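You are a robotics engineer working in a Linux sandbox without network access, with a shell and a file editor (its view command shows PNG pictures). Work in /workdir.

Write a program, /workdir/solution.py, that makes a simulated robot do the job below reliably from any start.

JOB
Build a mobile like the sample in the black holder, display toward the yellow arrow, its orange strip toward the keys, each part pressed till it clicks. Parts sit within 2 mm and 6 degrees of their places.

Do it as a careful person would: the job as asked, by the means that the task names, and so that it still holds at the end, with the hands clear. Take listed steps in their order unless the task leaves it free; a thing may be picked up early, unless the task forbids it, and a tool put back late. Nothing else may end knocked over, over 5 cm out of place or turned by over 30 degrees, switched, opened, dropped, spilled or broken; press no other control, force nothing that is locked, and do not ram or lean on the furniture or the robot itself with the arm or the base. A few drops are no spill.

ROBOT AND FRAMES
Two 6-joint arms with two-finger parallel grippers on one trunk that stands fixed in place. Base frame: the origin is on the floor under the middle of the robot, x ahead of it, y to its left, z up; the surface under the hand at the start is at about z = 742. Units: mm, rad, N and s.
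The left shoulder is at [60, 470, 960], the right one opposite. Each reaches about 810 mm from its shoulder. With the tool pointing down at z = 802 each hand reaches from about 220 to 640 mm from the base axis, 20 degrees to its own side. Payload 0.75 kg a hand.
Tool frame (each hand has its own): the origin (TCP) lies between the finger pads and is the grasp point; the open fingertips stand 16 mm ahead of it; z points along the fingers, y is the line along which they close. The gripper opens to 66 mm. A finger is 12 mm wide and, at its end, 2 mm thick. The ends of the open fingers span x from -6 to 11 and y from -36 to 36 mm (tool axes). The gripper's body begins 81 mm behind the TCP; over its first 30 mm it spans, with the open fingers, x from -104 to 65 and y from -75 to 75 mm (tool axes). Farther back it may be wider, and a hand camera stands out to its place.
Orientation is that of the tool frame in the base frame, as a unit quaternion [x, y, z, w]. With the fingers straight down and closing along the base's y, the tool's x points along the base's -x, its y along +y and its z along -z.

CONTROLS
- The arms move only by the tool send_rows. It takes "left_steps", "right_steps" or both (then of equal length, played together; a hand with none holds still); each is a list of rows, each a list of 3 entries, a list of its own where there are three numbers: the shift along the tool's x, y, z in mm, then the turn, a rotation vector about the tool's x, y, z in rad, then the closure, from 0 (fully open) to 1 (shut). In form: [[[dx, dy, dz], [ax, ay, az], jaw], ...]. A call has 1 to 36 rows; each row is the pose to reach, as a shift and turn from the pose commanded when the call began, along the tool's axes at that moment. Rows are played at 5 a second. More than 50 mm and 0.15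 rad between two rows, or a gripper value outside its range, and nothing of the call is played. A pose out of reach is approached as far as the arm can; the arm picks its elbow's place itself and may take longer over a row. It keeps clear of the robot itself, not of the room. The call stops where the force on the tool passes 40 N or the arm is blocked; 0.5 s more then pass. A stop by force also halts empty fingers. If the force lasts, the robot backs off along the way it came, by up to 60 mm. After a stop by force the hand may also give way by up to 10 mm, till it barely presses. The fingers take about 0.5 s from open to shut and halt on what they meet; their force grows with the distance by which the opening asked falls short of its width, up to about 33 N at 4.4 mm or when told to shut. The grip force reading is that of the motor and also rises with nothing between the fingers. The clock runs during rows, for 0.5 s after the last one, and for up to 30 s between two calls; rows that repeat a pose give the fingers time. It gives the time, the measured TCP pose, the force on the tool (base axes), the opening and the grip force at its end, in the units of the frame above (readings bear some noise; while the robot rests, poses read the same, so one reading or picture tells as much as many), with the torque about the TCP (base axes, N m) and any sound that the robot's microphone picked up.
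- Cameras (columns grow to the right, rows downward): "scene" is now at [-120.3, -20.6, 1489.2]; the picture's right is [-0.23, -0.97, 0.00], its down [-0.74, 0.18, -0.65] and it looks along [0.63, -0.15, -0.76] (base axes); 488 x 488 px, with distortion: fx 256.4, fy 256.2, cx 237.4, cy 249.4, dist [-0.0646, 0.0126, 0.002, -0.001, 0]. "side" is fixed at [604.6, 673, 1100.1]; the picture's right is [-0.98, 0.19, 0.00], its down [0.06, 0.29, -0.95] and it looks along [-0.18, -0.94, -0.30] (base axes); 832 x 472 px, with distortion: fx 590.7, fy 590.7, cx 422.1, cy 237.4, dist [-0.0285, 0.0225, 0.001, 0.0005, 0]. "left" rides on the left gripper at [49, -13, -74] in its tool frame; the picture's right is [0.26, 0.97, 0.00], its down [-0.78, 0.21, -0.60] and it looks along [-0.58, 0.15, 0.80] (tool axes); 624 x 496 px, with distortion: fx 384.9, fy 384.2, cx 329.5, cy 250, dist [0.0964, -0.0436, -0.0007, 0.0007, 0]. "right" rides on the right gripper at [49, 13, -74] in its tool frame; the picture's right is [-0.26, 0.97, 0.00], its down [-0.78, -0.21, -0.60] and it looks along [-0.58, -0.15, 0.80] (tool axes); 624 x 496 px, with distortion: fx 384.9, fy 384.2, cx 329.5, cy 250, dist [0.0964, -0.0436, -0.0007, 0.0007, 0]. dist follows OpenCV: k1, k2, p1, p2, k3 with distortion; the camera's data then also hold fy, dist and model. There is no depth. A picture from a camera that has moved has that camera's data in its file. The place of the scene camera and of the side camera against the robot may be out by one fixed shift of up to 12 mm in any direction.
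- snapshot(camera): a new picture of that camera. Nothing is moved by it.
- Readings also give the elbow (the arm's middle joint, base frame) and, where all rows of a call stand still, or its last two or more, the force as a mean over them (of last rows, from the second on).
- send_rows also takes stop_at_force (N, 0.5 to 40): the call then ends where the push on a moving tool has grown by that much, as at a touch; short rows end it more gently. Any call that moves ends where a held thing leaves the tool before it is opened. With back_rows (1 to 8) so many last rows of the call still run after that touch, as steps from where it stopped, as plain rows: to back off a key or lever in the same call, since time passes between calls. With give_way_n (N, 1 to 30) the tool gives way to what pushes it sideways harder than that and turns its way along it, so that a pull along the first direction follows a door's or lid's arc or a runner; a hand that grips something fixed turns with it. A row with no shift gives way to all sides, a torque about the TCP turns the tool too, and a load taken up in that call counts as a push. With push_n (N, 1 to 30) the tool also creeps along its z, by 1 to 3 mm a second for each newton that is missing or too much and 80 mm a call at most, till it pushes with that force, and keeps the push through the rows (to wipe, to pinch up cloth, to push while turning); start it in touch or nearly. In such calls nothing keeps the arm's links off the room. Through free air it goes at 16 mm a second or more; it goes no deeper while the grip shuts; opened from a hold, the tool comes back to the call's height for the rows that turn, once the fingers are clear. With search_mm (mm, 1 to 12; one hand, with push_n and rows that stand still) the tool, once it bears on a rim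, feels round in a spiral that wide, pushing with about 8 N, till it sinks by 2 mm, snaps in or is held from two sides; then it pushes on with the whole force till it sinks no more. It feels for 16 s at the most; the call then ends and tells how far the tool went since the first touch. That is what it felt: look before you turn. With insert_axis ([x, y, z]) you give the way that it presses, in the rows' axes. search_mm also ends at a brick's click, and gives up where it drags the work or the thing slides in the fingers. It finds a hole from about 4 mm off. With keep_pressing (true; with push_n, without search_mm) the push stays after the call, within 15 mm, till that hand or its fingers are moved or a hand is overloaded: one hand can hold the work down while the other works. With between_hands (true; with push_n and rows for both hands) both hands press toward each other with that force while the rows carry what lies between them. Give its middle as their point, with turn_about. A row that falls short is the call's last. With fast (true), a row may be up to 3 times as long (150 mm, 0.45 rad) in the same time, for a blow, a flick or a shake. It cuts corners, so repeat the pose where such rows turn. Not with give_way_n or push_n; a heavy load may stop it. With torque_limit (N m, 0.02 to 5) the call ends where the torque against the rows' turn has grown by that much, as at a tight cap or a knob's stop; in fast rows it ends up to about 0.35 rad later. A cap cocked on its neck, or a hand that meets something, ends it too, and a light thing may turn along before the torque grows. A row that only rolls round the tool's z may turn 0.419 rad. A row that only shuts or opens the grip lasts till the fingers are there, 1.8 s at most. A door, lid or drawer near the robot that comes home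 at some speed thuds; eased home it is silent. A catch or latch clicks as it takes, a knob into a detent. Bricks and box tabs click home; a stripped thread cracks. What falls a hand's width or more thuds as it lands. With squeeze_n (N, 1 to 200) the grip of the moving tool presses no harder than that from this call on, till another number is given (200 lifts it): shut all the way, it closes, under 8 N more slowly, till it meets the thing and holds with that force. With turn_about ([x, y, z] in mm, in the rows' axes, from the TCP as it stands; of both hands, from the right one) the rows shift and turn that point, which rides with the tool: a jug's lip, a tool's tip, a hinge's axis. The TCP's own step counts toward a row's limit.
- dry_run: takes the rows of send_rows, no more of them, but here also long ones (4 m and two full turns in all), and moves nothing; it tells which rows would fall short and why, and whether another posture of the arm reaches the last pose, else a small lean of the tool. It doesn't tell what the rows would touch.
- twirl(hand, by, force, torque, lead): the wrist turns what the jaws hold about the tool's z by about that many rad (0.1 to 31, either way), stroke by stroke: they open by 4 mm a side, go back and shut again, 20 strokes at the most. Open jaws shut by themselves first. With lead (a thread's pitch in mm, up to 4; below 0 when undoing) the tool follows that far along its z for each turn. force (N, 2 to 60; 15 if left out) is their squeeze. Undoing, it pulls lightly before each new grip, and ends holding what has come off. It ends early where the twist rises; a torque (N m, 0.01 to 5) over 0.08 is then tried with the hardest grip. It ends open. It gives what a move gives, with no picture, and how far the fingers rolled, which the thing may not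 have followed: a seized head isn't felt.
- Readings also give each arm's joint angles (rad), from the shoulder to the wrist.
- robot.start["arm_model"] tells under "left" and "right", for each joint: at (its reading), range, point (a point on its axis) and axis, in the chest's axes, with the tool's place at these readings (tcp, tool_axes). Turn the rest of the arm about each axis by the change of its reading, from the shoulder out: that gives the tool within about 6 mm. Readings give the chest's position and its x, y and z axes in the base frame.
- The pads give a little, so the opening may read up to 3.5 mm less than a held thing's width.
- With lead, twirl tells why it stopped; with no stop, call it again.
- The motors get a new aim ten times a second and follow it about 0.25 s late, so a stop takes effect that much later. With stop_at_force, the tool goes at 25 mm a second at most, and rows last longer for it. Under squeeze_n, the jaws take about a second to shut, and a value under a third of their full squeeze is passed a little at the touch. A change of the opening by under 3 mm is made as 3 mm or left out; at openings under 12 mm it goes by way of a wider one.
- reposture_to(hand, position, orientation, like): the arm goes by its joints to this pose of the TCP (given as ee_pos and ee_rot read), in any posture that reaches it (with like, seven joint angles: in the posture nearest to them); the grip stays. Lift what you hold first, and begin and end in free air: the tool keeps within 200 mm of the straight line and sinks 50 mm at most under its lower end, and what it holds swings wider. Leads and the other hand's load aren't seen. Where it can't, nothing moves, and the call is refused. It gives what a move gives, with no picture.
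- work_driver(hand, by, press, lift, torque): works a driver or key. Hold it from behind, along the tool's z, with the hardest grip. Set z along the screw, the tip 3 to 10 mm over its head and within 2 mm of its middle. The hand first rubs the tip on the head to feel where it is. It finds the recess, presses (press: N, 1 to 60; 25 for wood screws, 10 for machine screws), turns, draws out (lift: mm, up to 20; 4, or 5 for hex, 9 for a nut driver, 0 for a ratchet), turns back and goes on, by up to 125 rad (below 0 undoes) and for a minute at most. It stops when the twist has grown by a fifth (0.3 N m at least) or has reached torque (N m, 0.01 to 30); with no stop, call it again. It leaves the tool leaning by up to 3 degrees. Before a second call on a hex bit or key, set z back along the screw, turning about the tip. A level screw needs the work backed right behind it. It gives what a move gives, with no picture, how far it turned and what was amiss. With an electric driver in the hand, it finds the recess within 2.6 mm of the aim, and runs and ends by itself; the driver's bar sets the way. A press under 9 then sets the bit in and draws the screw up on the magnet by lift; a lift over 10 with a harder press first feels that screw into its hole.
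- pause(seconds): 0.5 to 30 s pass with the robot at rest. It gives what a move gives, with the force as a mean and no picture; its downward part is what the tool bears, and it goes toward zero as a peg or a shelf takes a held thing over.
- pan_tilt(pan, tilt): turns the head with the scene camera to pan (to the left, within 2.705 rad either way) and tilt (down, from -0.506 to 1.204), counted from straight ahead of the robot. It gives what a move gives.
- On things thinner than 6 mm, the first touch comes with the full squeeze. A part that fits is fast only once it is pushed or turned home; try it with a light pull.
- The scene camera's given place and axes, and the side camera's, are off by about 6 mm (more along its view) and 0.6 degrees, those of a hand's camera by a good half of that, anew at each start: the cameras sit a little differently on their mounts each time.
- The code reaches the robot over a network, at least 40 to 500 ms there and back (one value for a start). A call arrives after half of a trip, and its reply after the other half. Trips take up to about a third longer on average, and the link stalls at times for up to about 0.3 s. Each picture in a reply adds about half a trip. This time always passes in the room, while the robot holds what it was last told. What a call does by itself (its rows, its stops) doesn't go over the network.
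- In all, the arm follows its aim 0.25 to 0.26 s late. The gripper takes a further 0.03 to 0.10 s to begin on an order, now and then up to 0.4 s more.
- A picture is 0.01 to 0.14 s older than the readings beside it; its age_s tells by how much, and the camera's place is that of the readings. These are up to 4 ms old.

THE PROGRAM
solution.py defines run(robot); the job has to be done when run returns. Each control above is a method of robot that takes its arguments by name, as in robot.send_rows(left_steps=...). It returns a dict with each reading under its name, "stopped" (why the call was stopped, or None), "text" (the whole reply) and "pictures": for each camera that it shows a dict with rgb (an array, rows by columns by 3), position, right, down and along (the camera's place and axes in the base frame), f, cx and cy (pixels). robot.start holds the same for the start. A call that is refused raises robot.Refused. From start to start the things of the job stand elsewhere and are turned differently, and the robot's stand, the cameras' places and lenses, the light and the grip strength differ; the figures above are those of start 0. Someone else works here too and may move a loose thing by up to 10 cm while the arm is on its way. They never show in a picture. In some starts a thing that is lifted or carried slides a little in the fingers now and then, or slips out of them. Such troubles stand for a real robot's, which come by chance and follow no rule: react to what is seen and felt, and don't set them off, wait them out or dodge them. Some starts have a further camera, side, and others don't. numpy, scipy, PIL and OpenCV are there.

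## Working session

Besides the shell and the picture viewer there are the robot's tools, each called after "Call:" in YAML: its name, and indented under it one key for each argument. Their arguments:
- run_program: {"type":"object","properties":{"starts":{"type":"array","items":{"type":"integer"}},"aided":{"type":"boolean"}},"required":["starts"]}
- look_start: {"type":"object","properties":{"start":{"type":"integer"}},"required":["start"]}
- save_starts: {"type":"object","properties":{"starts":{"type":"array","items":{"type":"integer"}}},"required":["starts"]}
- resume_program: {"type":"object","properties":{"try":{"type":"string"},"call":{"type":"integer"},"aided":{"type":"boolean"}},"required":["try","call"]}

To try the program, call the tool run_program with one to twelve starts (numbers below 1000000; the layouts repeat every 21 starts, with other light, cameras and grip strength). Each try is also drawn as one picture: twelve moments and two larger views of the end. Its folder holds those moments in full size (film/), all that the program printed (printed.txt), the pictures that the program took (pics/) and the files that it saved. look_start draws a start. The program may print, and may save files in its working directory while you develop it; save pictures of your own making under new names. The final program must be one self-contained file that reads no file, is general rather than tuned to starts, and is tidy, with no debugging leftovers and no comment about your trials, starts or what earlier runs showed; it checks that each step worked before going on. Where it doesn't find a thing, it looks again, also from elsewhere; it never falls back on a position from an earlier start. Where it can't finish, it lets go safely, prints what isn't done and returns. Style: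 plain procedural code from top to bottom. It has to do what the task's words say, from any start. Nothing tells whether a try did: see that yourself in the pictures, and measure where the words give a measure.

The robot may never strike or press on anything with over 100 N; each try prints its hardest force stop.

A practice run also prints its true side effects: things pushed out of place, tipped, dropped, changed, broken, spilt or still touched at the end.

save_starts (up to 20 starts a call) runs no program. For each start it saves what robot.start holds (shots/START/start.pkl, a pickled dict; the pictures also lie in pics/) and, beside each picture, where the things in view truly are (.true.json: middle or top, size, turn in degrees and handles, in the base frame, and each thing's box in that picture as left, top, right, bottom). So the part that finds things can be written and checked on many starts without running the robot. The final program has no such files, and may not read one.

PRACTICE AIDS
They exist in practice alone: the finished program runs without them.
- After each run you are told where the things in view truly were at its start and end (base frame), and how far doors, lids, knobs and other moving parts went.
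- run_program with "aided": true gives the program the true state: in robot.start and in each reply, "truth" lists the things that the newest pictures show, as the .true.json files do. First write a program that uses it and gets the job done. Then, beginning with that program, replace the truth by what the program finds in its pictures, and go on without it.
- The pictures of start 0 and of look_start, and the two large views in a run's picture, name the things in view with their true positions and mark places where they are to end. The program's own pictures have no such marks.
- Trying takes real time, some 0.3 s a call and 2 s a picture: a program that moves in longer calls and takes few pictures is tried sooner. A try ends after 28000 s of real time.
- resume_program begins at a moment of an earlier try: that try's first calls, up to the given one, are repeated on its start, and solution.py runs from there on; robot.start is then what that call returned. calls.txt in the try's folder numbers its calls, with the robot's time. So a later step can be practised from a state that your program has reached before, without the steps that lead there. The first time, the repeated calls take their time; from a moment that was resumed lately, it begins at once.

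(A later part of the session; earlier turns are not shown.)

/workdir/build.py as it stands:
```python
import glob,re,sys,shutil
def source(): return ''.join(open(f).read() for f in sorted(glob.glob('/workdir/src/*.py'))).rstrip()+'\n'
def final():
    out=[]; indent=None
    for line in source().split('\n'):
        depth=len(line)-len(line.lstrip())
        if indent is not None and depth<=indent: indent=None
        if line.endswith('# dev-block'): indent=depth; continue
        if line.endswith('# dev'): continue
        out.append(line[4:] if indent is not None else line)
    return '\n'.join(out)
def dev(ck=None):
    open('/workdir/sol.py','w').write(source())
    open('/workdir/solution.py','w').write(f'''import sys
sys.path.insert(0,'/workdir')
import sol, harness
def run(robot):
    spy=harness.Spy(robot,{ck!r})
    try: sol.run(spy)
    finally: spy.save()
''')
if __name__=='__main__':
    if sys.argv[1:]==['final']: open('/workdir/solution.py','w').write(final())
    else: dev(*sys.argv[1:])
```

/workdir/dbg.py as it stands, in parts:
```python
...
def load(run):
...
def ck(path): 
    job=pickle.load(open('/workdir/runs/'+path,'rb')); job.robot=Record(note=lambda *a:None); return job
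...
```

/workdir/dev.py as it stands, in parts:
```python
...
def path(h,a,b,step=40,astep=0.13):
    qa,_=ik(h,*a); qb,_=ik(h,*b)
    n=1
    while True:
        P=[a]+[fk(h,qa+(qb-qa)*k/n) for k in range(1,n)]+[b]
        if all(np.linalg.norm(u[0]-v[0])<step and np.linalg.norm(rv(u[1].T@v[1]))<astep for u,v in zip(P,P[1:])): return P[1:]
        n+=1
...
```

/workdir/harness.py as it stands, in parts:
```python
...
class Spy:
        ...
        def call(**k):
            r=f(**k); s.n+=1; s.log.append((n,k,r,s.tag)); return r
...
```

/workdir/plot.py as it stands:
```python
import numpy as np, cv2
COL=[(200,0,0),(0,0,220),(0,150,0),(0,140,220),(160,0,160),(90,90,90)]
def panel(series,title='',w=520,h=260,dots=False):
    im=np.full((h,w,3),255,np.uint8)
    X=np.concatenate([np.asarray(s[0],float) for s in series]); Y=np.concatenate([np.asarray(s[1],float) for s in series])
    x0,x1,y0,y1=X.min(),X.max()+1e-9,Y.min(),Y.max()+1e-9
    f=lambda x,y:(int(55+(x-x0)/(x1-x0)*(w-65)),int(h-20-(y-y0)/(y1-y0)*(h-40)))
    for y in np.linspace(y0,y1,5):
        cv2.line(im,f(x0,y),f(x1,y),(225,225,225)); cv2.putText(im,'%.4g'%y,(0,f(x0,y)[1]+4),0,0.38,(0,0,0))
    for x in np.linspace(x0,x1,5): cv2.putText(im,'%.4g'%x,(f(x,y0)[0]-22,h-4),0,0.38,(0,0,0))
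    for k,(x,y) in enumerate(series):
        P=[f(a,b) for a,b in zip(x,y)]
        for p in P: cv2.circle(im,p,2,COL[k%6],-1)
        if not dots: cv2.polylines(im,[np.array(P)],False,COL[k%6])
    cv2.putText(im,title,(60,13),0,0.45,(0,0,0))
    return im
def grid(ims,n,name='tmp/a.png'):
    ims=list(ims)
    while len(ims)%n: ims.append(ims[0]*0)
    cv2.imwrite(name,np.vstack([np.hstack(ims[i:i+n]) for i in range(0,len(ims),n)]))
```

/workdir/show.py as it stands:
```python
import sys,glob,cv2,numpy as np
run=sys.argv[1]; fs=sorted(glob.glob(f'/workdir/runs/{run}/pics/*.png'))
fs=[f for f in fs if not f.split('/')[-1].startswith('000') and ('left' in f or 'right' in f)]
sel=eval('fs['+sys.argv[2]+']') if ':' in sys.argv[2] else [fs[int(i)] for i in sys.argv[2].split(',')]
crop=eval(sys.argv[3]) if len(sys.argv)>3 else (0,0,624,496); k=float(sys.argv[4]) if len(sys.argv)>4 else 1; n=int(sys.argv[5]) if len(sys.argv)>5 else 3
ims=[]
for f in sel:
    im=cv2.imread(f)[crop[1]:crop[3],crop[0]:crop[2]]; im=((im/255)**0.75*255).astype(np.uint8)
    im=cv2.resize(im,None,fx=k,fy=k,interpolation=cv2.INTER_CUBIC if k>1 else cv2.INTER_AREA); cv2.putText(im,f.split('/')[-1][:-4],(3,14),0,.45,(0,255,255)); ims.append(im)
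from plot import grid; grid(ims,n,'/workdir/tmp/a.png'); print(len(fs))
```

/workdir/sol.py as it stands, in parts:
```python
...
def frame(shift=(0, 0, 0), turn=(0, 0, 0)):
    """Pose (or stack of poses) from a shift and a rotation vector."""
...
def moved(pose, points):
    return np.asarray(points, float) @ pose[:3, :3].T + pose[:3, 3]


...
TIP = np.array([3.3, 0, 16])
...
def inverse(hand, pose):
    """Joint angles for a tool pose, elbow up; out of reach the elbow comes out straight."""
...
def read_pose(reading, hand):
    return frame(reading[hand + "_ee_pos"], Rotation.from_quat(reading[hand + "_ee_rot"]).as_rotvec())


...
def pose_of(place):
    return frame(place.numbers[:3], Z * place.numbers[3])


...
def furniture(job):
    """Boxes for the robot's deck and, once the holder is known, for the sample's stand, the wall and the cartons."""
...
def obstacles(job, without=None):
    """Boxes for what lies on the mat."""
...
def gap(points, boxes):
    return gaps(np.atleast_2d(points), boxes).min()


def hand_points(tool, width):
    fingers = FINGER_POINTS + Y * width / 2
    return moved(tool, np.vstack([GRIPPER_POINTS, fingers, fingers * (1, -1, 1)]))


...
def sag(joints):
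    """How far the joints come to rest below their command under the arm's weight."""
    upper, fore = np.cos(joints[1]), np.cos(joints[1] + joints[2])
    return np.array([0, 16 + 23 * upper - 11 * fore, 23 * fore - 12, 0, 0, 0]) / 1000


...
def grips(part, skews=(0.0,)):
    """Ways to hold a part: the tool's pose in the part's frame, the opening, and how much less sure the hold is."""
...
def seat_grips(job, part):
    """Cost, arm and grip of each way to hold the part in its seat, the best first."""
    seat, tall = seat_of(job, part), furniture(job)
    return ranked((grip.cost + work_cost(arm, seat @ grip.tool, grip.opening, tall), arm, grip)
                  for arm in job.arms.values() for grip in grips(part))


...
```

Call:
run_program:
  starts: [3,13]
  aided: true

```text
start 3: the program ran to its end; ended at 1703 s after 998 calls; force stops 0; side effects: none; picture: runs/021_start3/film.png
truly, at the start (base frame, mm): keypad phone body middle [273.0, 49.0, 749.0], turned -29.0 degrees; small display middle [429.0, 181.0, 755.0], turned -79.0 degrees; call keycap middle [415.0, -85.0, 745.0], turned -59.0 degrees; end keycap middle [325.0, -49.0, 745.0], turned -16.0 degrees; one keycap middle [539.0, 38.0, 745.0], turned 74.0 degrees; two keycap middle [296.0, -67.0, 745.0], turned -39.0 degrees; three keycap middle [559.0, -143.0, 745.0], turned 60.0 degrees; four keycap middle [540.0, -330.0, 745.0], turned 51.0 degrees; five keycap middle [607.0, -256.0, 745.0], turned -57.0 degrees; six keycap middle [588.0, 15.0, 745.0], turned -107.0 degrees; seven keycap middle [679.0, -134.0, 745.0], turned -9.0 degrees; eight keycap middle [389.0, -104.0, 745.0], turned -77.0 degrees; nine keycap middle [465.0, -225.0, 745.0], turned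 127.0 degrees; star keycap middle [535.0, -240.0, 745.0], turned 44.0 degrees; zero keycap middle [515.0, -67.0, 745.0], turned -102.0 degrees; hash keycap middle [520.0, -151.0, 745.0], turned -29.0 degrees
truly, at the end (base frame, mm): keypad phone body middle [432.0, 35.0, 763.0], turned -45.0 degrees; small display middle [456.0, 59.0, 765.0], turned -45.0 degrees; call keycap middle [420.0, 47.0, 767.0], turned -44.0 degrees; end keycap middle [443.0, 23.0, 767.0], turned -45.0 degrees; one keycap middle [411.0, 38.0, 767.0], turned -46.0 degrees; two keycap middle [422.0, 26.0, 767.0], turned -45.0 degrees; three keycap middle [434.0, 14.0, 767.0], turned -45.0 degrees; four keycap middle [401.0, 28.0, 767.0], turned -46.0 degrees; five keycap middle [413.0, 17.0, 767.0], turned -46.0 degrees; six keycap middle [425.0, 5.0, 767.0], turned -46.0 degrees; seven keycap middle [392.0, 19.0, 767.0], turned -45.0 degrees; eight keycap middle [404.0, 7.0, 767.0], turned -44.0 degrees; nine keycap middle [416.0, -4.0, 767.0], turned -48.0 degrees; star keycap middle [383.0, 10.0, 767.0], turned -45.0 degrees; zero keycap middle [395.0, -2.0, 767.0], turned -44.0 degrees; hash keycap middle [407.0, -13.0, 767.0], turned -46.0 degrees
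7: the fingers did not get down to the 7
calls 998 real 1251s cpu 107s

start 13: the program ran to its end; ended at 234 s after 80 calls; force stops 0; side effects: none; picture: runs/021_start13/film.png
truly, at the start (base frame, mm): keypad phone body middle [311.0, -111.0, 749.0], turned -1.0 degrees; small display middle [554.0, 55.0, 755.0], turned -111.0 degrees; call keycap middle [344.0, -317.0, 745.0], turned -60.0 degrees; end keycap middle [595.0, -161.0, 745.0], turned -53.0 degrees; one keycap middle [385.0, -451.0, 745.0], turned -25.0 degrees; two keycap middle [553.0, -107.0, 745.0], turned -174.0 degrees; three keycap middle [548.0, -279.0, 745.0], turned -74.0 degrees; four keycap middle [547.0, -144.0, 745.0], turned -30.0 degrees; five keycap middle [300.0, -7.0, 745.0], turned -100.0 degrees; six keycap middle [349.0, -403.0, 745.0], turned -56.0 degrees; seven keycap middle [390.0, -227.0, 745.0], turned -151.0 degrees; eight keycap middle [496.0, 25.0, 745.0], turned -1.0 degrees; nine keycap middle [396.0, 66.0, 745.0], turned -116.0 degrees; star keycap middle [474.0, -234.0, 745.0], turned 127.0 degrees; zero keycap middle [415.0, -173.0, 745.0], turned -147.0 degrees; hash keycap middle [265.0, -17.0, 745.0], turned -179.0 degrees
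truly, at the end (base frame, mm): keypad phone body middle [311.0, -111.0, 749.0], turned -1.0 degrees; small display middle [554.0, 55.0, 755.0], turned -111.0 degrees; call keycap middle [344.0, -317.0, 745.0], turned -60.0 degrees; end keycap middle [595.0, -161.0, 745.0], turned -53.0 degrees; one keycap middle [385.0, -451.0, 745.0], turned -25.0 degrees; two keycap middle [553.0, -107.0, 745.0], turned -174.0 degrees; three keycap middle [548.0, -279.0, 745.0], turned -74.0 degrees; four keycap middle [547.0, -144.0, 745.0], turned -30.0 degrees; five keycap middle [300.0, -7.0, 745.0], turned -100.0 degrees; six keycap middle [349.0, -403.0, 745.0], turned -56.0 degrees; seven keycap middle [390.0, -227.0, 745.0], turned -151.0 degrees; eight keycap middle [496.0, 25.0, 745.0], turned -1.0 degrees; nine keycap middle [396.0, 66.0, 745.0], turned -116.0 degrees; star keycap middle [474.0, -234.0, 745.0], turned 127.0 degrees; zero keycap middle [415.0, -173.0, 745.0], turned -147.0 degrees; hash keycap middle [265.0, -17.0, 745.0], turned -179.0 degrees
body: no grip reaches the body
body: no grip reaches the body
body: no grip reaches the body
body: no grip reaches the body
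body: no grip reaches the body
body: no grip reaches the body
body: no grip reaches the body
body: no grip reaches the body
body: no grip reaches the body
body: no grip reaches the body
body: no grip reaches the body
body: no grip reaches the body
body: no grip reaches the body
body: no grip reaches the body
body: no grip reaches the body
body: no grip reaches the body
body: no grip reaches the body
body: no grip reaches the body
body: no grip reaches the body
body: no grip reaches the body
Stopped: the body could not be fitted. Not fitted: body, display, call, end, 1, 2, 3, 4, 5, 6, 7, 8, 9, *, 0, #, cover
calls 80 real 164s cpu 35s
```

View /workdir/runs/021_start3/film.png

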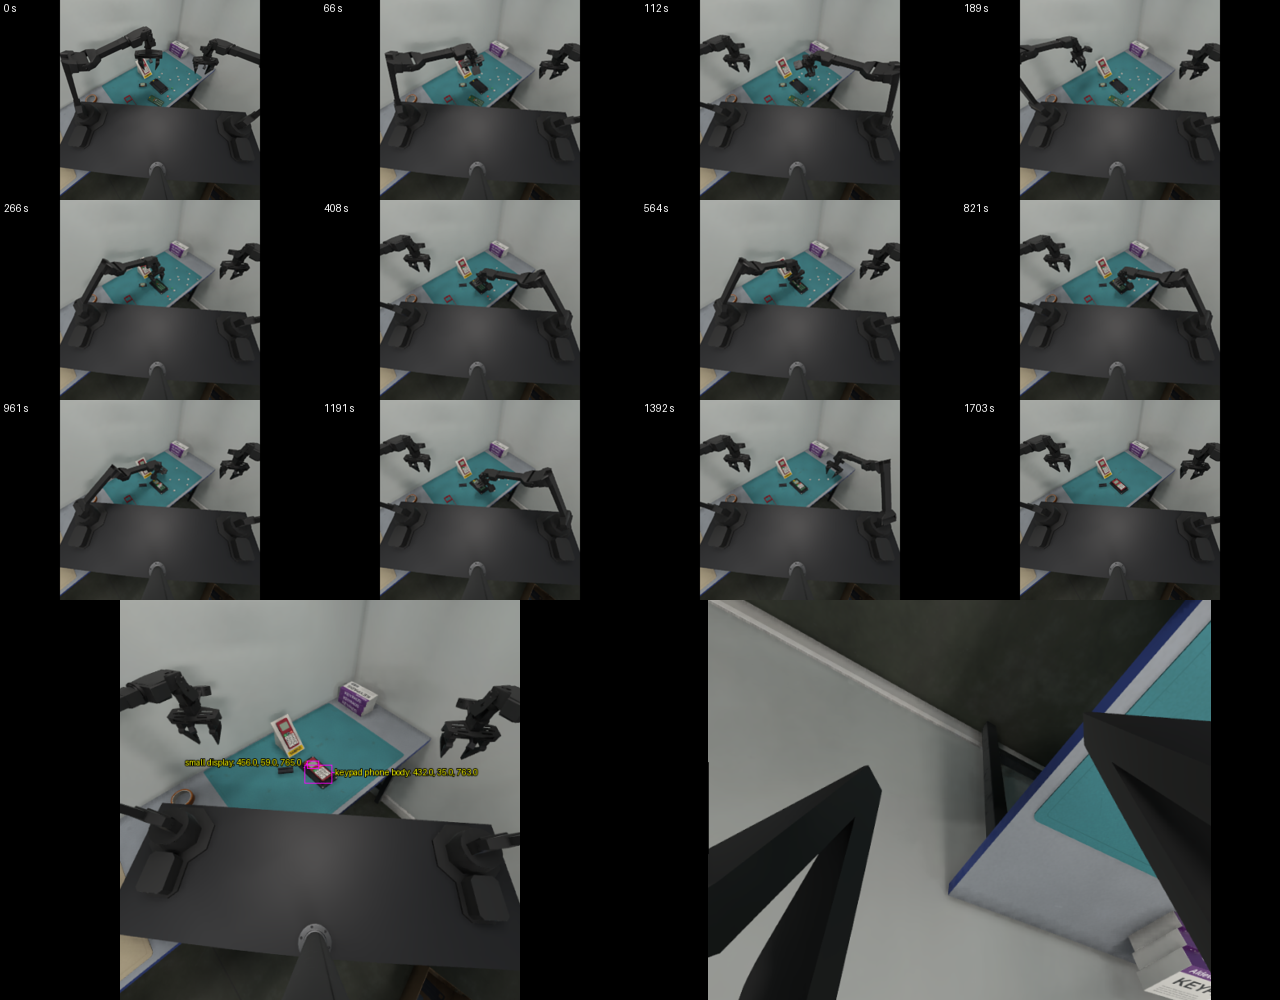

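```bash
cd /workdir && cat > ana.py <<'E'
import sys,pickle,numpy as np,glob,os
from sol import *
np.set_printoptions(precision=1,suppress=True,linewidth=200)
D4=np.array([1,1,1,57.3]); D6=np.array([1,1,1,57.3,57.3,57.3])
def notes(run):
    f=f'runs/{run}/notes.pkl'
    if not os.path.exists(f):
        L=pickle.load(open(f'runs/{run}/log.pkl','rb'))
        for n,k,r,tag in L:
            if isinstance(r,dict) and 'pictures' in r: r['pictures']={c:{a:b for a,b in p.items() if a!='rgb'} for c,p in r['pictures'].items()}
        pickle.dump(L,open(f,'wb'))
    return pickle.load(open(f,'rb'))
f=lambda a:'('+' '.join('%.1f'%x for x in a)+')'
def lean_of(g): 
    T=frame(g[:3],g[3:]); h=T[:2,0]/np.linalg.norm(T[:2,0]); return np.degrees(np.arcsin(T[:2,2]@h))
def story(run,only=None):
    line=''
    for n,k,r,tag in notes(run):
        if only and tag not in only: continue
        if n=='plan': print(line); line=f"@{k['n']} {r[0]} {r[1][0]}{'!' if r[2] else '~'} h{np.degrees(r[3]):.0f} l{lean_of(r[5]):.0f}"
        elif n=='grip': line+=f" grip{f(r[2][:3])}w{r[3]}"
        elif n=='load': line+=f" L{r[1] or 0:.2f}{f((r[2]*D6)[[0,1,2,5]]) if r[2] is not None else ''}"
        elif n=='set_in': line+=f" in{r[1]}{f((r[3]*D6)[[0,1,2,5]])}"
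        elif n=='lies': line+=f" lies{f((r[2]*D6)[[0,1,5]])}"
        elif n=='touch': line+=f" t{f(r[1][:3])}"
        elif n=='push': line+=f" {r[1][-1]}:{r[2][2]:.1f}{'*'*r[3]}"
        elif isinstance(r,dict) and r.get('stopped'): line+=' STOP '+r['stopped']
        elif isinstance(r,dict) and 'text' in r and n!='start':
            h=[l for l in r['text'].split('\n') if l.startswith('heard') and l!='heard: snap']
            if h: line+=' '+h[0]
    print(line)
if __name__=='__main__': story(sys.argv[1],sys.argv[2:])
E
python ana.py 021_start3
```

```text
@76 body l! h270 l14 grip(0.1 -0.8 -0.2)w57.0 L0.92(-0.4 -0.8 0.2 0.2) in0.0(0.1 -0.1 -0.3 -0.1) lies(0.0 -0.5 -0.1)
@111 display l! h180 l-8 grip(-0.9 0.7 0.4)w38.8 L1.00(1.5 -0.0 0.4 0.1) in0.0(-0.2 -0.0 0.5 -0.0) lies(0.6 -0.1 -0.0) t(-0.4 -0.2 0.2) 16:-0.2 24:1.0*
@158 call r! h90 l20 grip(0.2 1.5 -0.1)w13.7 L0.91(-0.0 -1.3 -0.0 0.2) in2.0(-0.3 1.0 2.1 -0.1) lies(0.3 -0.1 3.4) t(0.6 0.5 0.5) 16:-0.1 24:1.0*
@206 end l! h180 l-14 grip(0.1 -0.1 -1.2)w10.3 L0.81(1.6 0.5 0.0 -0.0) in0.0(-0.0 0.2 -0.7 -0.0) lies(0.2 -0.0 0.0) t(0.0 -0.1 0.5) 16:1.0*
@252 1 l! h270 l26 grip(0.2 -0.7 -0.6)w13.7 L0.80(-0.2 -0.2 0.0 -0.2) in0.0(0.2 -0.1 -1.3 0.1) lies(0.1 -0.2 0.1) t(0.8 -0.6 0.6) 16:0.5 24:1.4*
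@299 2 l! h270 l20 grip(-0.6 -0.3 1.0)w13.7 L0.82(-0.3 0.6 -0.0 -0.7) in5.0(-0.7 -0.3 5.9 -0.5) lies(0.0 -0.0 -0.7) t(-0.1 -0.5 0.6) 16:1.2*
@337 3 r~ h0 l14 grip(0.6 0.5 -0.2)w10.3 L0.91(-0.9 -0.2 0.0 -0.3)
@366 3 l! h180 l-14 grip(0.5 -0.4 0.7)w10.3 L0.81(5.0 0.4 0.0 -1.4) in3.25(0.2 -0.1 2.8 -0.1) lies(0.2 0.0 0.5) t(0.1 -0.4 0.9) 16:1.1*
@404 4 r! h90 l14
@413 4 r! h90 l14 grip(0.2 0.1 -0.6)w13.7 L0.94(0.1 -0.6 -0.0 0.2) in0.5(0.3 0.2 -0.3 -0.2) lies(0.0 -0.0 -0.5) t(-0.5 0.2 0.8) 16:0.2 24:1.1*
@455 5 r! h90 l20 grip(-0.4 -0.7 0.0)w14.1 L0.92(0.2 1.2 -0.0 -0.3) in4.0(-0.4 0.1 3.9 -0.1) lies(0.4 0.0 -1.2) t(1.1 1.0 0.6) 16:0.6 24:0.8 32:1.9*
@511 6 l~ h90 l32 grip(-2.0 2.0 -5.4)w13.7 L0.50(-4.7 3.8 0.0 -6.4)
@537 6 l! h180 l-14 grip(-1.1 -0.6 0.2)w10.3 L0.82(1.2 0.2 0.0 -1.1) in4.25(-0.4 -1.7 4.3 0.1) L0.82(0.0 0.0 -0.0 0.3) in4.25(-0.3 -0.0 3.6 0.3) lies(-0.5 0.0 -0.8) t(0.5 -1.2 1.0) 16:1.1*
@587 7 r~ h0 l38 grip(-0.9 -0.8 -1.1)w10.3 L0.75(1.5 0.1 0.0 18.9)
@620 7 r! h90 l14
@639 7 r! h90 l14 grip(-0.7 0.8 0.9)w13.7 L0.92(0.2 -0.2 -0.0 0.1) in1.75(0.4 0.4 1.0 -0.2) lies(0.2 -0.1 0.3) t(0.4 -0.1 0.9) 16:0.3 24:1.7*
@679 8 r! h270 l-14 grip(0.1 -0.4 -0.3)w13.7 L0.90(-0.5 0.2 -0.0 -0.5) in3.5(-1.2 -0.9 3.3 -0.2) L0.90(-0.1 -0.0 -0.0 0.2) in3.5(-0.4 0.8 4.4 -0.2) lies(0.1 -0.2 1.2) t(0.6 -0.2 1.2) 16:1.0*
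@736 9 r! h90 l26 grip(-0.9 -0.6 -0.4)w13.7 L0.85(0.6 -0.5 -0.0 -0.2) in3.5(-0.0 0.9 4.6 -0.1) lies(-0.3 0.4 -4.4) t(0.1 0.8 0.9) 16:0.8 24:1.8*
@781 * r! h90 l14 grip(-0.7 0.8 0.5)w13.7 L0.89(0.7 -1.0 -0.0 0.2) in1.5(-0.8 0.3 2.4 -0.1) lies(0.4 0.1 0.0) t(-0.4 -0.4 0.9) 16:1.0*
@830 0 r! h90 l20 grip(1.0 1.6 -0.4)w13.7 L0.92(0.6 -0.3 0.0 -0.7) in3.5(0.1 0.2 1.2 0.3) L0.92(0.0 0.0 0.0 -0.2) in3.5(-0.3 -1.8 2.7 0.6) L0.93(0.0 0.0 0.0 0.0) in3.5(0.2 -0.4 3.3 0.2) lies(0.2 0.2 0.6) t(0.2 1.4 1.0) 16:0.3 24:1.7*
@900 # r! h270 l-8 grip(-0.9 -1.0 1.1)w13.7 L0.83(-0.7 0.4 -0.0 -0.1) in5.0(0.1 0.0 4.5 -0.3) lies(-0.2 0.5 -0.6) t(0.5 0.3 0.6) 16:1.3*
@948 cover l! h270 l20 grip(0.6 1.0 -0.5)w56.6 L0.77(-0.2 -0.5 0.6 0.3) in0.0(0.1 -0.1 0.2 0.3) lies(-0.2 0.2 0.4) t(0.0 0.3 0.3) 16:-0.3 24:0.8*
```

```bash
cd /workdir && python show.py 021_start3 -4: "(0,0,624,496)" 0.8 2; cat > t32.py <<'E'
from ana import *
L=notes('021_start3'); prev=None; rows=[]
for i,(n,k,r,tag) in enumerate(L):
    if n=='send_rows': call=(k,r)
    if n=='state':
        hand,T,j,c,_=r; steps=call[0][hand+'_steps']; jaw=steps[-1][2]
        if 515<=k['n']<=527 or 832<=k['n']<=880: print(k['n'],hand[0],len(steps),'jaw%.2f'%jaw,'w',call[1][hand+'_width'],'dc',(c-prev[0])*1e3 if prev else 0,'res',(j-c-sag(j))*1e3,moved(T,TIP), 't%.1f'%call[1]['clock'])
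        prev=(c,j)
E
python t32.py
OPENBLAS_NUM_THREADS=1 python - <<'E'
from dbg import *
job=ck('021_start13/ck_last.pkl'); b=job.parts['body']; print(b.place.numbers,job.holder.place.numbers,[a.errors for a in job.arms.values()],len(seat_grips(job,b)))
P=pose_of(b.place)
print([ (round(gap(hand_points(P@g.tool,g.opening),obstacles(job,b)),1),round(gap(hand_points(P@g.tool,g.opening),furniture(job)))) for g in grips(b)])
E
```

```text
88
515 l 18 jaw0.00 w 66.1 dc [-684.9  459.3 -453.5   91.  -201.7  576.4] res [  3.3 -10.9  10.3  -0.7   7.1 -11.5] [477.4 300.2 962.9] t949.7
516 l 18 jaw0.00 w 66.1 dc [-187.3  481.6 -489.1   74.8 -217.1 1135. ] res [  0.8 -12.    3.1  -0.6   7.1  -8. ] [582.3 138.6 890.1] t954.2
517 l 17 jaw0.00 w 66.1 dc [-142.2  393.9 -370.3   55.7 -167.4  877.2] res [ 0.5 -6.5 -1.5  3.3 -2.1 -8.5] [593.2  13.  788.8] t958.3
519 l 6 jaw0.55 w 30.0 dc [ -1.2  57.  -16.   11.  -41.9 -17.4] res [  1.2 -11.6  -1.2   3.    9.9  -4.2] [593.4  13.2 762.2] t960.9
520 l 2 jaw0.55 w 30.0 dc [ 0.   4.2  0.  -6.9  2.9 12.9] res [  0.6 -10.   -5.6  10.4   8.9 -16.5] [593.   13.3 759.6] t962.0
521 l 2 jaw0.55 w 30.0 dc [ 0.   4.6  0.  -4.9  1.1 10.8] res [  0.5 -15.2  -0.7   9.7  -4.2 -17.1] [592.8  11.6 759.2] t963.1
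522 l 2 jaw0.55 w 30.0 dc [ 0.   4.   0.   0.8  6.3 -1.2] res [  0.4 -16.8   0.5   3.3  -2.   -8.9] [590.7  12.9 755.9] t964.2
523 l 2 jaw0.55 w 30.0 dc [ 0.   6.3  0.   7.  -6.7 -9.5] res [  0.2 -17.    3.9  -3.1   2.9   2.3] [589.3  14.  750.6] t965.4
524 l 2 jaw0.55 w 30.0 dc [  0.    4.5   0.    8.8 -12.5 -14.1] res [  0.5 -15.4   0.5  -1.    6.7  -0.6] [591.2  14.2 748.8] t966.5
525 l 4 jaw1.00 w 13.7 dc [  0.  -13.4   0.   -0.   -0.   -0. ] res [  0.4  -2.7 -10.1  -3.2   4.4  -1.5] [593.4  11.6 753.7] t968.0
526 l 6 jaw1.00 w 13.7 dc [  0.4 -75.2   6.7 -17.3  60.7  20.3] res [  0.1  19.4 -13.    1.    4.1  -4. ] [592.   12.9 782.7] t969.9
527 l 12 jaw1.00 w 13.7 dc [ -186.4  -255.2   343.3    77.3   394.5 -1252.2] res [  2.4  14.2 -11.1  -3.8  -2.9   8.6] [441.   45.8 807.2] t976.5
833 r 6 jaw0.59 w 27.0 dc [ -2.3  53.2  11.5 -11.3 -46.8  23.8] res [  3.4 -25.5  11.5   3.    0.2  -4.9] [516.  -68.  759.8] t1468.4
834 r 2 jaw0.59 w 27.0 dc [  0.    7.2   0.   -7.  -14.5   8.5] res [  3.4 -19.    6.3   4.    9.9  -4.6] [516.6 -68.6 753.6] t1469.6
835 r 2 jaw0.59 w 27.0 dc [ -0.    6.8  -0.   -3.4 -14.7   2.5] res [  2.8 -23.6   3.2   4.9   3.2  -7.2] [519.9 -64.9 754. ] t1470.7
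836 r 2 jaw0.59 w 27.0 dc [ 0.   5.4 -0.   0.9  5.2  1.8] res [  3.1 -24.2   3.1   2.9  -1.6  -5.5] [519.3 -65.6 751.2] t1471.8
837 r 2 jaw0.59 w 27.0 dc [-0.   4.5  0.   0.4  2.3  0.1] res [  2.2 -27.    9.6   3.9  -8.3  -5.3] [518.3 -66.9 748.1] t1472.9
838 r 2 jaw0.59 w 27.0 dc [-0.   1.1 -0.   0.4 -0.3  0.6] res [  2.6 -27.    7.9   2.5  -5.6  -5.4] [518.2 -67.  748. ] t1474.1
839 r 2 jaw0.59 w 27.0 dc [-0.   0.9 -0.   0.4 -0.7  0.3] res [  2.7 -27.6   9.8   1.6  -6.7  -2.8] [518.  -67.2 747.2] t1475.2
840 r 4 jaw1.00 w 13.7 dc [  0.  -25.6   0.    0.   -0.    0. ] res [ 2.2 -2.2  7.6  4.9  4.1 -2.8] [517.  -68.5 747.6] t1476.7
841 r 6 jaw1.00 w 13.7 dc [  2.2 -71.5  -6.7  19.6  65.6 -33.2] res [-0.1  5.4  7.1 -0.6 -4.3  6.8] [518.2 -66.6 786.4] t1478.7
842 r 13 jaw1.00 w 13.7 dc [ 145.7 -255.7  455.5  239.2 -360.  -913.5] res [ 0.9  2.8  3.5 -7.9 -2.7 10.8] [396.1  -0.7 802. ] t1482.0
844 r 5 jaw1.00 w 13.7 dc [ -1.4  49.4  18.9   2.5 -50.7 -12.7] res [  2.7 -19.3  -2.9   3.6   0.5   2.3] [394.    1.5 785.3] t1484.5
845 r 2 jaw1.00 w 13.7 dc [  0.    7.4  -0.  -10.2  -8.8   7.6] res [  2.6 -16.8  -4.9   4.1   1.4  -7.4] [395.3   1.4 780.9] t1485.6
846 r 2 jaw1.00 w 13.7 dc [ 0.   6.9 -0.  -3.  -6.3 11.7] res [  3.  -17.8  -3.8   4.3   6.3 -13.9] [394.8   0.3 777.1] t1486.7
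847 r 2 jaw1.00 w 13.7 dc [ 0.   4.8  0.  -2.4 -9.2  8.5] res [  2.8 -20.4  -2.1  -6.6   1.4   1.8] [397.2   1.  776.6] t1487.8
848 r 2 jaw1.00 w 13.7 dc [  0.    2.7   0.    8.7   0.  -14.2] res [  1.9 -17.4  -1.1   3.9  -1.2  -6.1] [395.    1.3 772.9] t1489.0
849 r 2 jaw1.00 w 13.7 dc [ -0.  -15.4  -0.   -4.1  -1.4   3.6] res [ 1.6 -3.   2.7 -0.4 -6.5 -4.6] [396.    0.8 772.8] t1490.1
850 r 2 jaw1.00 w 13.7 dc [ 0.  -1.   0.   3.1 -0.5 -0.5] res [ 1.4 -0.1  1.6 -2.8 -2.3 -2.2] [395.7   0.1 771.8] t1491.2
851 r 2 jaw1.00 w 13.7 dc [ 0.  -0.   0.   3.2 -3.8 -3.1] res [ 1.3 -1.5  3.8  3.6 -1.3 -5.7] [394.6   0.8 772. ] t1492.3
852 r 2 jaw1.00 w 13.7 dc [ 0.   0.   0.  -4.5 -3.8  2.4] res [ 1.  -2.8  6.5  6.2 -0.4 -6.9] [394.9   0.5 772.1] t1493.4
853 r 2 jaw1.00 w 13.7 dc [ 0.  -0.8  0.  -2.5 -4.3  1.2] res [  0.9  -1.9   9.7   4.4  -7.5 -10. ] [395.8   1.2 771.9] t1494.6
854 r 6 jaw1.00 w 13.7 dc [  0.9 -74.3 -13.4  16.3  69.6 -27.5] res [-0.6  5.1 21.3 -1.8 -6.1  3.7] [394.7  -0.7 806.3] t1496.5
855 r 6 jaw1.00 w 13.7 dc [ 0.5 20.9 -6.4 -1.6 18.5  8.6] res [ -0.9 -14.8  11.7  -1.5  -1.1  -2.5] [395.4  -0.4 809.4] t1498.5
857 r 5 jaw1.00 w 13.7 dc [  1.7  48.2   4.8  -6.3 -51.    8.2] res [ -2.6 -23.6   7.8  -1.3  -2.5  -2.5] [397.7   2.8 790. ] t1501.1
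858 r 2 jaw1.00 w 13.7 dc [ 0.   5.2  0.   6.6  5.9 -5.6] res [ -2.5 -20.8   8.   -1.5  -2.6   2.3] [395.5   1.  784.8] t1502.2
859 r 2 jaw1.00 w 13.7 dc [ 0.   6.8  0.   0.5 -6.1 -4.5] res [ -2.3 -19.8   8.7  -2.    5.    3.5] [394.4  -0.5 779.9] t1503.3
860 r 2 jaw1.00 w 13.7 dc [  0.    7.9   0.   -1.1 -14.8   0.6] res [ -2.2 -21.3   6.4   3.6   8.7  -4.1] [394.7   1.5 777.6] t1504.5
861 r 2 jaw1.00 w 13.7 dc [ 0.   4.8 -0.  -4.8 -4.6  7.3] res [ -1.9 -23.5   8.8   4.1   5.2  -7.7] [395.1   1.7 776. ] t1505.6
862 r 2 jaw1.00 w 13.7 dc [ 0.   2.3  0.  -2.8 -1.   5.6] res [ -2.8 -21.    7.7   0.8   2.1  -3.5] [396.4   1.2 773.9] t1506.7
863 r 2 jaw1.00 w 13.7 dc [  0.  -19.    0.    5.3   2.6  -6.3] res [ -3.7  -1.8   8.7   7.2  -3.8 -12.3] [395.6   2.  773.6] t1507.8
864 r 2 jaw1.00 w 13.7 dc [ 0.   0.  -0.  -1.3  3.6  5.1] res [-3.4 -2.4  8.6 -5.3 -9.   2.6] [397.2   1.6 774.2] t1508.9
865 r 2 jaw1.00 w 13.7 dc [  0.   -0.4  -0.    8.7   6.  -12.4] res [-3.9 -1.9  8.3 -3.8 -6.6  6. ] [395.5   0.7 773.5] t1510.0
866 r 2 jaw1.00 w 13.7 dc [-0.  -0.  -0.   2.1 -1.5 -6.1] res [-3.9 -2.2  8.  -5.2 -4.9  9. ] [395.5   0.8 773.7] t1511.2
867 r 2 jaw1.00 w 13.7 dc [ 0.  -0.2 -0.   1.8 -1.1 -3.3] res [-3.6 -2.9  9.4 -0.8  1.5 -4.5] [393.9   0.2 773.4] t1512.3
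868 r 6 jaw1.00 w 13.7 dc [ -3.6 -74.3 -15.1   8.9  79.  -19.6] res [ -0.8   6.3  19.9   2.5 -10.   -3.7] [393.   -0.6 807.8] t1514.2
869 r 6 jaw1.00 w 13.7 dc [  2.   17.9  11.6 -16.  -17.9  26.6] res [ -1.4 -11.7  14.7   2.9  -5.   -3.8] [394.3  -0.8 806.8] t1516.2
871 r 5 jaw1.00 w 13.7 dc [  3.   48.8  -0.2  -8.4 -50.1  13.9] res [ -4.7 -24.3  12.4   5.7   2.1 -10.9] [396.7   2.1 789.8] t1518.7
872 r 2 jaw1.00 w 13.7 dc [-0.   5.9 -0.   3.9  0.8 -0.6] res [ -4.4 -23.7  13.5   2.1  -4.4  -7.1] [396.3   1.9 786.1] t1519.8
873 r 2 jaw1.00 w 13.7 dc [ 0.   6.1  0.   2.  -0.8 -2. ] res [ -4.9 -21.8  13.2  -0.1   3.4  -2.2] [395.1  -0.6 780.9] t1521.0
874 r 2 jaw1.00 w 13.7 dc [  0.    7.7  -0.    3.1 -13.2  -5.5] res [ -4.5 -20.3   9.6  -0.1   6.8  -0.5] [395.3   1.2 777.4] t1522.1
875 r 2 jaw1.00 w 13.7 dc [ 0.   4.4 -0.  -0.4 -4.  -1.1] res [ -4.3 -21.1   9.   -0.1   7.7   1.3] [395.3   1.4 775.7] t1523.2
876 r 2 jaw1.00 w 13.7 dc [ 0.   2.  -0.  -0.8 -1.2 -1. ] res [ -4.  -19.3   9.5   1.9   6.5   2.8] [394.8   1.3 773.5] t1524.3
877 r 2 jaw1.00 w 13.7 dc [  0.  -17.3   0.   -3.1  -1.   -0.4] res [-3.8 -2.6  9.6 -1.8  1.1  4.7] [396.2   2.1 774.4] t1525.5
878 r 2 jaw1.00 w 13.7 dc [ 0.  -0.6  0.   2.   5.2 -0.8] res [-3.2 -1.6  7.7 -5.3 -4.   5.3] [396.4   2.7 774.8] t1526.6
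879 r 2 jaw1.00 w 13.7 dc [0.  0.  0.  1.3 7.4 1.2] res [-4.2 -1.8  8.  -1.3 -1.3 -2.9] [395.2   0.9 774. ] t1527.7
880 r 4 jaw0.69 w 20.9 dc [-0.   0.2 -0.   0.   0.   0. ] res [-3.2 -2.9  8.7 -3.5 -5.3  1.7] [395.3   1.7 774.7] t1529.4
[ 317.28 -110.46  741.96   -0.01] [435.4  -79.77 742.32  -1.57] [array([-0.02,  0.  , -0.  ,  0.05, -0.04, -0.05,  0.76, -0.03,  0.35, -0.  , -0.  , -0.01]), array([-0.02,  0.  , -0.01,  0.05, -0.01,  0.06, -0.31, -1.66,  3.44, -0.  , -0.01,  0.  ])] 20
[(np.float64(-4.6), 56), (np.float64(-4.7), 56), (np.float64(-5.5), 56), (np.float64(-5.2), 55), (np.float64(-5.4), 55), (np.float64(-5.5), 54), (np.float64(-5.5), 54), (np.float64(-5.4), 54), (np.float64(-5.3), 54), (np.float64(-5.5), 53), (np.float64(-4.9), 53), (np.float64(-4.7), 53), (np.float64(-4.9), 53), (np.float64(-5.2), 53), (np.float64(-4.6), 54), (np.float64(-4.7), 54), (np.float64(-5.5), 54), (np.float64(-5.2), 54), (np.float64(-5.4), 54), (np.float64(-5.5), 54), (np.float64(-5.5), 55), (np.float64(-5.4), 55), (np.float64(-5.3), 55), (np.float64(-5.5), 56), (np.float64(-4.9), 56), (np.float64(-4.7), 56), (np.float64(-4.9), 56), (np.float64(-5.2), 56)]
```

View /workdir/tmp/a.png

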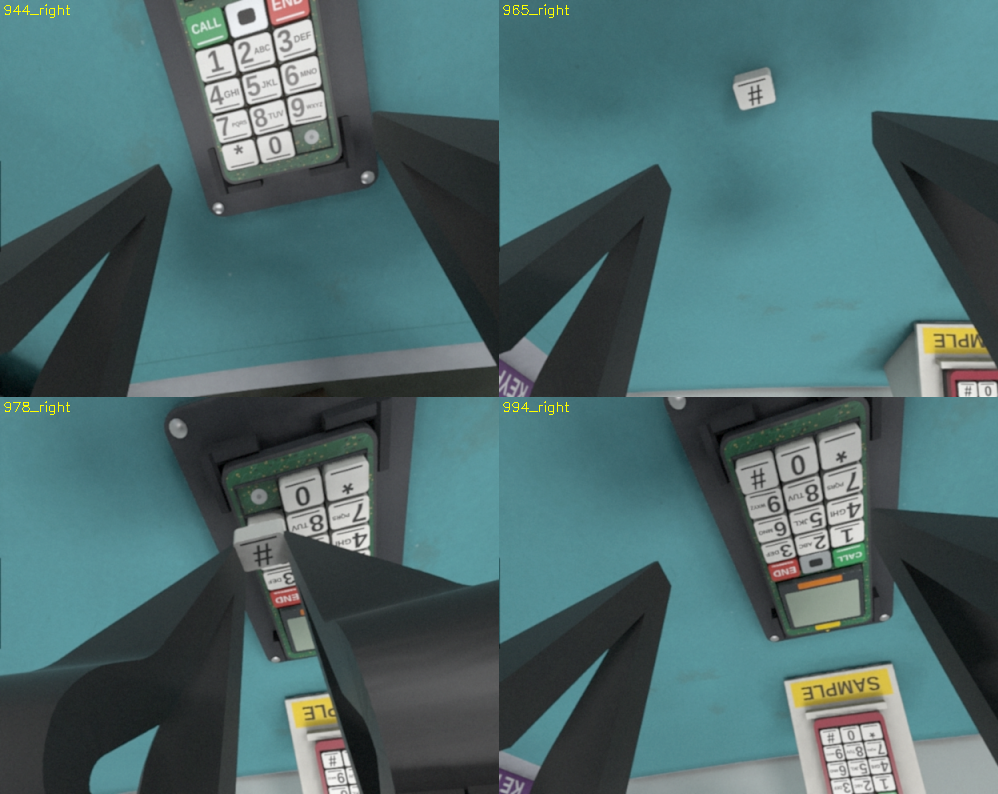

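```bash
cd /workdir && sed -i "s/fs=sorted(glob.glob(f'\/workdir\/runs\/{run}\/pics\/\*.png'))/fs=sorted(glob.glob(f'\/workdir\/runs\/{run}\/pics\/*.png'),key=lambda f:int(f.split('\/')[-1].split('_')[0]))/" show.py && python - <<'E'
from ana import *
np.set_printoptions(precision=2)
for n,k,r,tag in notes('021_start13'):
    if n=='observe': print(k['n'],[e for e in r[0] if len(e[0])>3 and e[0]!='call'],r[1],r[4].get('body'),round(r[3],1),r[4].get('5'))
E
python show.py 021_start13 0:9 "(0,0,624,496)" 0.6 3
```

```text
6 [('body', np.float64(0.5)), ('display', np.float64(8.1)), ('cover', np.float64(1.3)), ('holder', np.float64(4.4))] [] [ 310.53 -101.34  742.04   -0.06] 742.0 None
8 [('body', np.float64(0.9)), ('cover', np.float64(1.0)), ('holder', np.float64(4.5))] [] [ 318.16 -107.52  741.87   -0.01] 741.9 [306.68  -3.8  741.88  -1.75]
13 [('body', np.float64(1.2)), ('holder', np.float64(1.7))] [] [ 319.79 -109.31  741.73   -0.  ] 741.8 [307.91  -5.76 741.77  -1.74]
15 [('holder', np.float64(4.2))] [] [ 319.74 -109.02  741.69   -0.01] 741.7 [307.99  -5.59 741.74  -1.74]
18 [('body', np.float64(1.8)), ('holder', np.float64(4.5))] [] [ 319.75 -108.63  742.04   -0.  ] 742.1 [307.57  -5.27 742.11  -1.74]
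23 [('body', np.float64(0.6)), ('cover', np.float64(1.2))] [] [ 318.27 -109.62  741.89   -0.01] 742.0 [306.31  -6.15 741.97  -1.74]
26 [('body', np.float64(1.1))] [] [ 316.52 -110.17  741.91   -0.01] 742.0 [305.    -6.56 742.    -1.75]
28 [('body', np.float64(1.3))] [] [ 317.77 -109.68  741.95   -0.01] 742.0 [306.13  -5.99 742.05  -1.75]
32 [('body', np.float64(0.9)), ('holder', np.float64(2.8))] [] [ 317.46 -109.84  742.22   -0.01] 742.3 [305.96  -6.13 742.34  -1.75]
34 [('display', np.float64(0.8))] [] [ 317.73 -109.73  742.43   -0.01] 742.5 [306.18  -6.06 742.56  -1.75]
36 [('holder', np.float64(3.3))] [] [ 317.42 -109.57  742.63   -0.01] 742.7 [306.05  -5.89 742.76  -1.75]
38 [('body', np.float64(1.0))] [] [ 317.16 -109.28  742.65   -0.01] 742.8 [306.06  -5.49 742.82  -1.75]
40 [('holder', np.float64(3.3))] [] [ 317.08 -109.51  742.58   -0.01] 742.7 [305.93  -5.71 742.74  -1.75]
42 [] [] [ 317.07 -109.66  742.7    -0.01] 742.8 [305.87  -5.85 742.86  -1.75]
44 [('body', np.float64(2.6)), ('cover', np.float64(2.1))] [] [ 316.8  -110.06  742.08   -0.01] 742.3 [305.55  -6.15 742.23  -1.75]
46 [('holder', np.float64(3.1))] [] [ 316.82 -110.08  742.06   -0.01] 742.2 [305.58  -6.14 742.21  -1.75]
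48 [('body', np.float64(1.6))] [] [ 316.75 -110.11  742.     -0.01] 742.2 [305.5   -6.17 742.18  -1.75]
53 [('body', np.float64(0.9)), ('cover', np.float64(0.8))] [] [ 317.03 -110.28  741.93   -0.01] 742.2 [305.88  -6.38 742.16  -1.75]
55 [('cover', np.float64(1.0))] [] [ 317.16 -110.31  742.12   -0.01] 742.4 [306.09  -6.43 742.38  -1.75]
57 [('cover', np.float64(0.8))] [] [ 317.19 -110.33  742.15   -0.01] 742.4 [306.12  -6.45 742.41  -1.75]
59 [('cover', np.float64(1.7))] [] [ 317.22 -110.34  742.12   -0.01] 742.4 [306.17  -6.46 742.38  -1.75]
61 [] [] [ 317.3  -110.33  742.17   -0.01] 742.4 [306.25  -6.43 742.43  -1.75]
65 [] [] [ 317.3  -110.33  742.17   -0.01] 742.4 [306.25  -6.43 742.43  -1.75]
67 [] [] [ 317.3  -110.33  742.17   -0.01] 742.4 [306.25  -6.43 742.43  -1.75]
69 [] [] [ 317.3  -110.33  742.17   -0.01] 742.4 [306.25  -6.43 742.43  -1.75]
72 [] [] [ 317.3  -110.33  742.17   -0.01] 742.4 [306.25  -6.43 742.43  -1.75]
76 [] [] [ 317.3  -110.33  742.17   -0.01] 742.4 [306.25  -6.43 742.43  -1.75]
78 [('body', np.float64(2.2))] [] [ 317.28 -110.46  741.96   -0.01] 742.2 [306.23  -6.53 742.26  -1.75]
28
```

View /workdir/tmp/a.png

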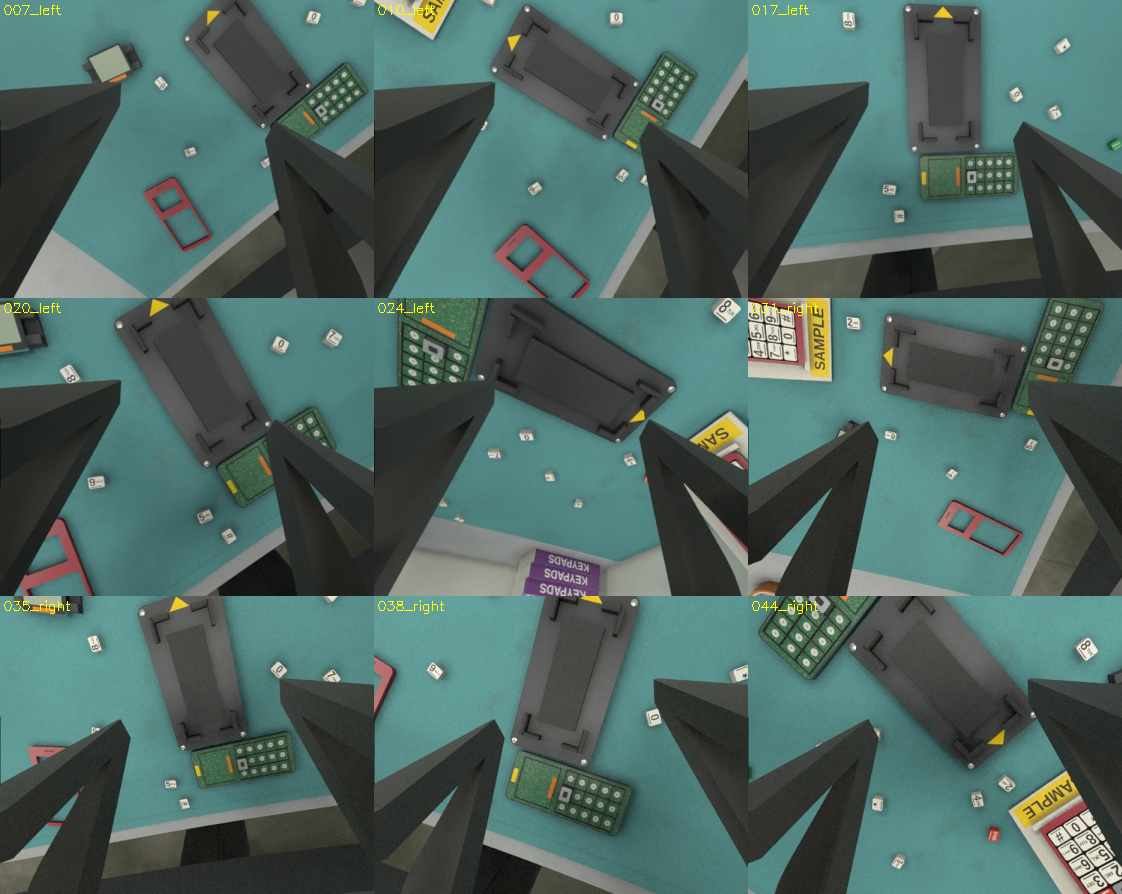

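```bash
cd /workdir && python - <<'E'
from ana import *
np.set_printoptions(precision=3)
for s in range(21):
    r=pickle.load(open(f'shots/{s}/start.pkl','rb'))
    j=np.array(r['right_joint angles'])[[0,1,3,4,5,6]]
    print(s,r['chest position'],r['chest axes'][0],r['arm_model']['right']['point'][1],(inverse('right',read_pose(r,'right'))-j))
E
```

```text
0 [-0.1, -0.0, 960.0] [1.0, 0.0, 0.0] [60.0, -470.0, 0.0] [-0.001 -1.375 -0.196  0.001 -0.001 -0.002]
1 [0.0, -0.0, 960.0] [1.0, 0.0, 0.0] [60.0, -470.0, 0.0] [ 0.    -1.375 -0.195 -0.002 -0.002  0.001]
2 [-0.1, 0.1, 960.0] [1.0, 0.0, 0.0] [60.0, -470.0, 0.0] [-0.    -1.374 -0.195  0.001 -0.003  0.001]
3 [-0.1, 0.1, 959.9] [1.0, 0.0, 0.0] [60.0, -470.0, 0.0] [ 0.    -1.376 -0.196  0.    -0.002 -0.001]
4 [-0.0, -0.1, 959.9] [1.0, 0.0, 0.0] [60.0, -470.0, 0.0] [-0.    -1.374 -0.198 -0.001  0.001  0.001]
5 [0.0, -0.0, 960.0] [1.0, 0.0004, 0.0] [60.0, -470.0, 0.0] [-0.001 -1.375 -0.197 -0.001 -0.001 -0.002]
6 [0.1, -0.0, 959.9] [1.0, 0.0, 0.0] [60.0, -470.0, 0.0] [-0.001 -1.376 -0.194 -0.    -0.002  0.001]
7 [0.0, -0.1, 959.9] [1.0, 0.0004, 0.0] [60.0, -470.0, 0.0] [ 0.    -1.374 -0.195 -0.001 -0.002  0.001]
8 [-0.0, -0.1, 959.9] [1.0, 0.0, 0.0] [60.0, -470.0, 0.0] [-0.001 -1.375 -0.197  0.001  0.002  0.   ]
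9 [-0.0, -0.0, 960.0] [1.0, 0.0, 0.0] [60.0, -470.0, 0.0] [ 0.    -1.375 -0.196 -0.    -0.001  0.   ]
10 [0.1, 0.0, 960.2] [1.0, 0.0, 0.0] [60.0, -470.0, 0.0] [ 0.    -1.374 -0.197 -0.001 -0.    -0.001]
11 [-0.1, 0.1, 960.1] [1.0, 0.0, 0.0] [60.0, -470.0, 0.0] [ 0.001 -1.375 -0.195 -0.001  0.     0.001]
12 [0.1, 0.1, 960.1] [1.0, 0.0, 0.0] [60.0, -470.0, 0.0] [-0.001 -1.376 -0.194  0.001 -0.001  0.001]
13 [-0.1, 0.1, 959.9] [1.0, 0.0, 0.0] [60.0, -470.0, 0.0] [ 0.    -1.376 -0.195 -0.001 -0.001 -0.001]
14 [-0.0, -0.1, 959.9] [1.0, 0.0, 0.0] [60.0, -470.0, 0.0] [ 0.    -1.374 -0.197 -0.002  0.     0.002]
15 [0.2, 0.0, 960.1] [1.0, 0.0, 0.0] [60.0, -470.0, 0.0] [-0.001 -1.376 -0.196 -0.    -0.002  0.   ]
16 [0.0, 0.1, 960.2] [1.0, 0.0, 0.0] [60.0, -470.0, 0.0] [ 0.001 -1.375 -0.195 -0.    -0.001  0.001]
17 [0.1, 0.1, 960.0] [1.0, 0.0004, 0.0] [60.0, -470.0, 0.0] [ 0.001 -1.374 -0.195 -0.001 -0.002 -0.   ]
18 [0.1, -0.0, 960.0] [1.0, 0.0, 0.0] [60.0, -470.0, 0.0] [-0.    -1.374 -0.197 -0.002 -0.001  0.001]
19 [-0.1, -0.0, 959.9] [1.0, 0.0, 0.0] [60.0, -470.0, 0.0] [-0.    -1.374 -0.196 -0.    -0.     0.001]
20 [0.2, 0.0, 960.0] [1.0, 0.0, 0.0] [60.0, -470.0, 0.0] [ 0.001 -1.373 -0.197 -0.001  0.001  0.001]
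```

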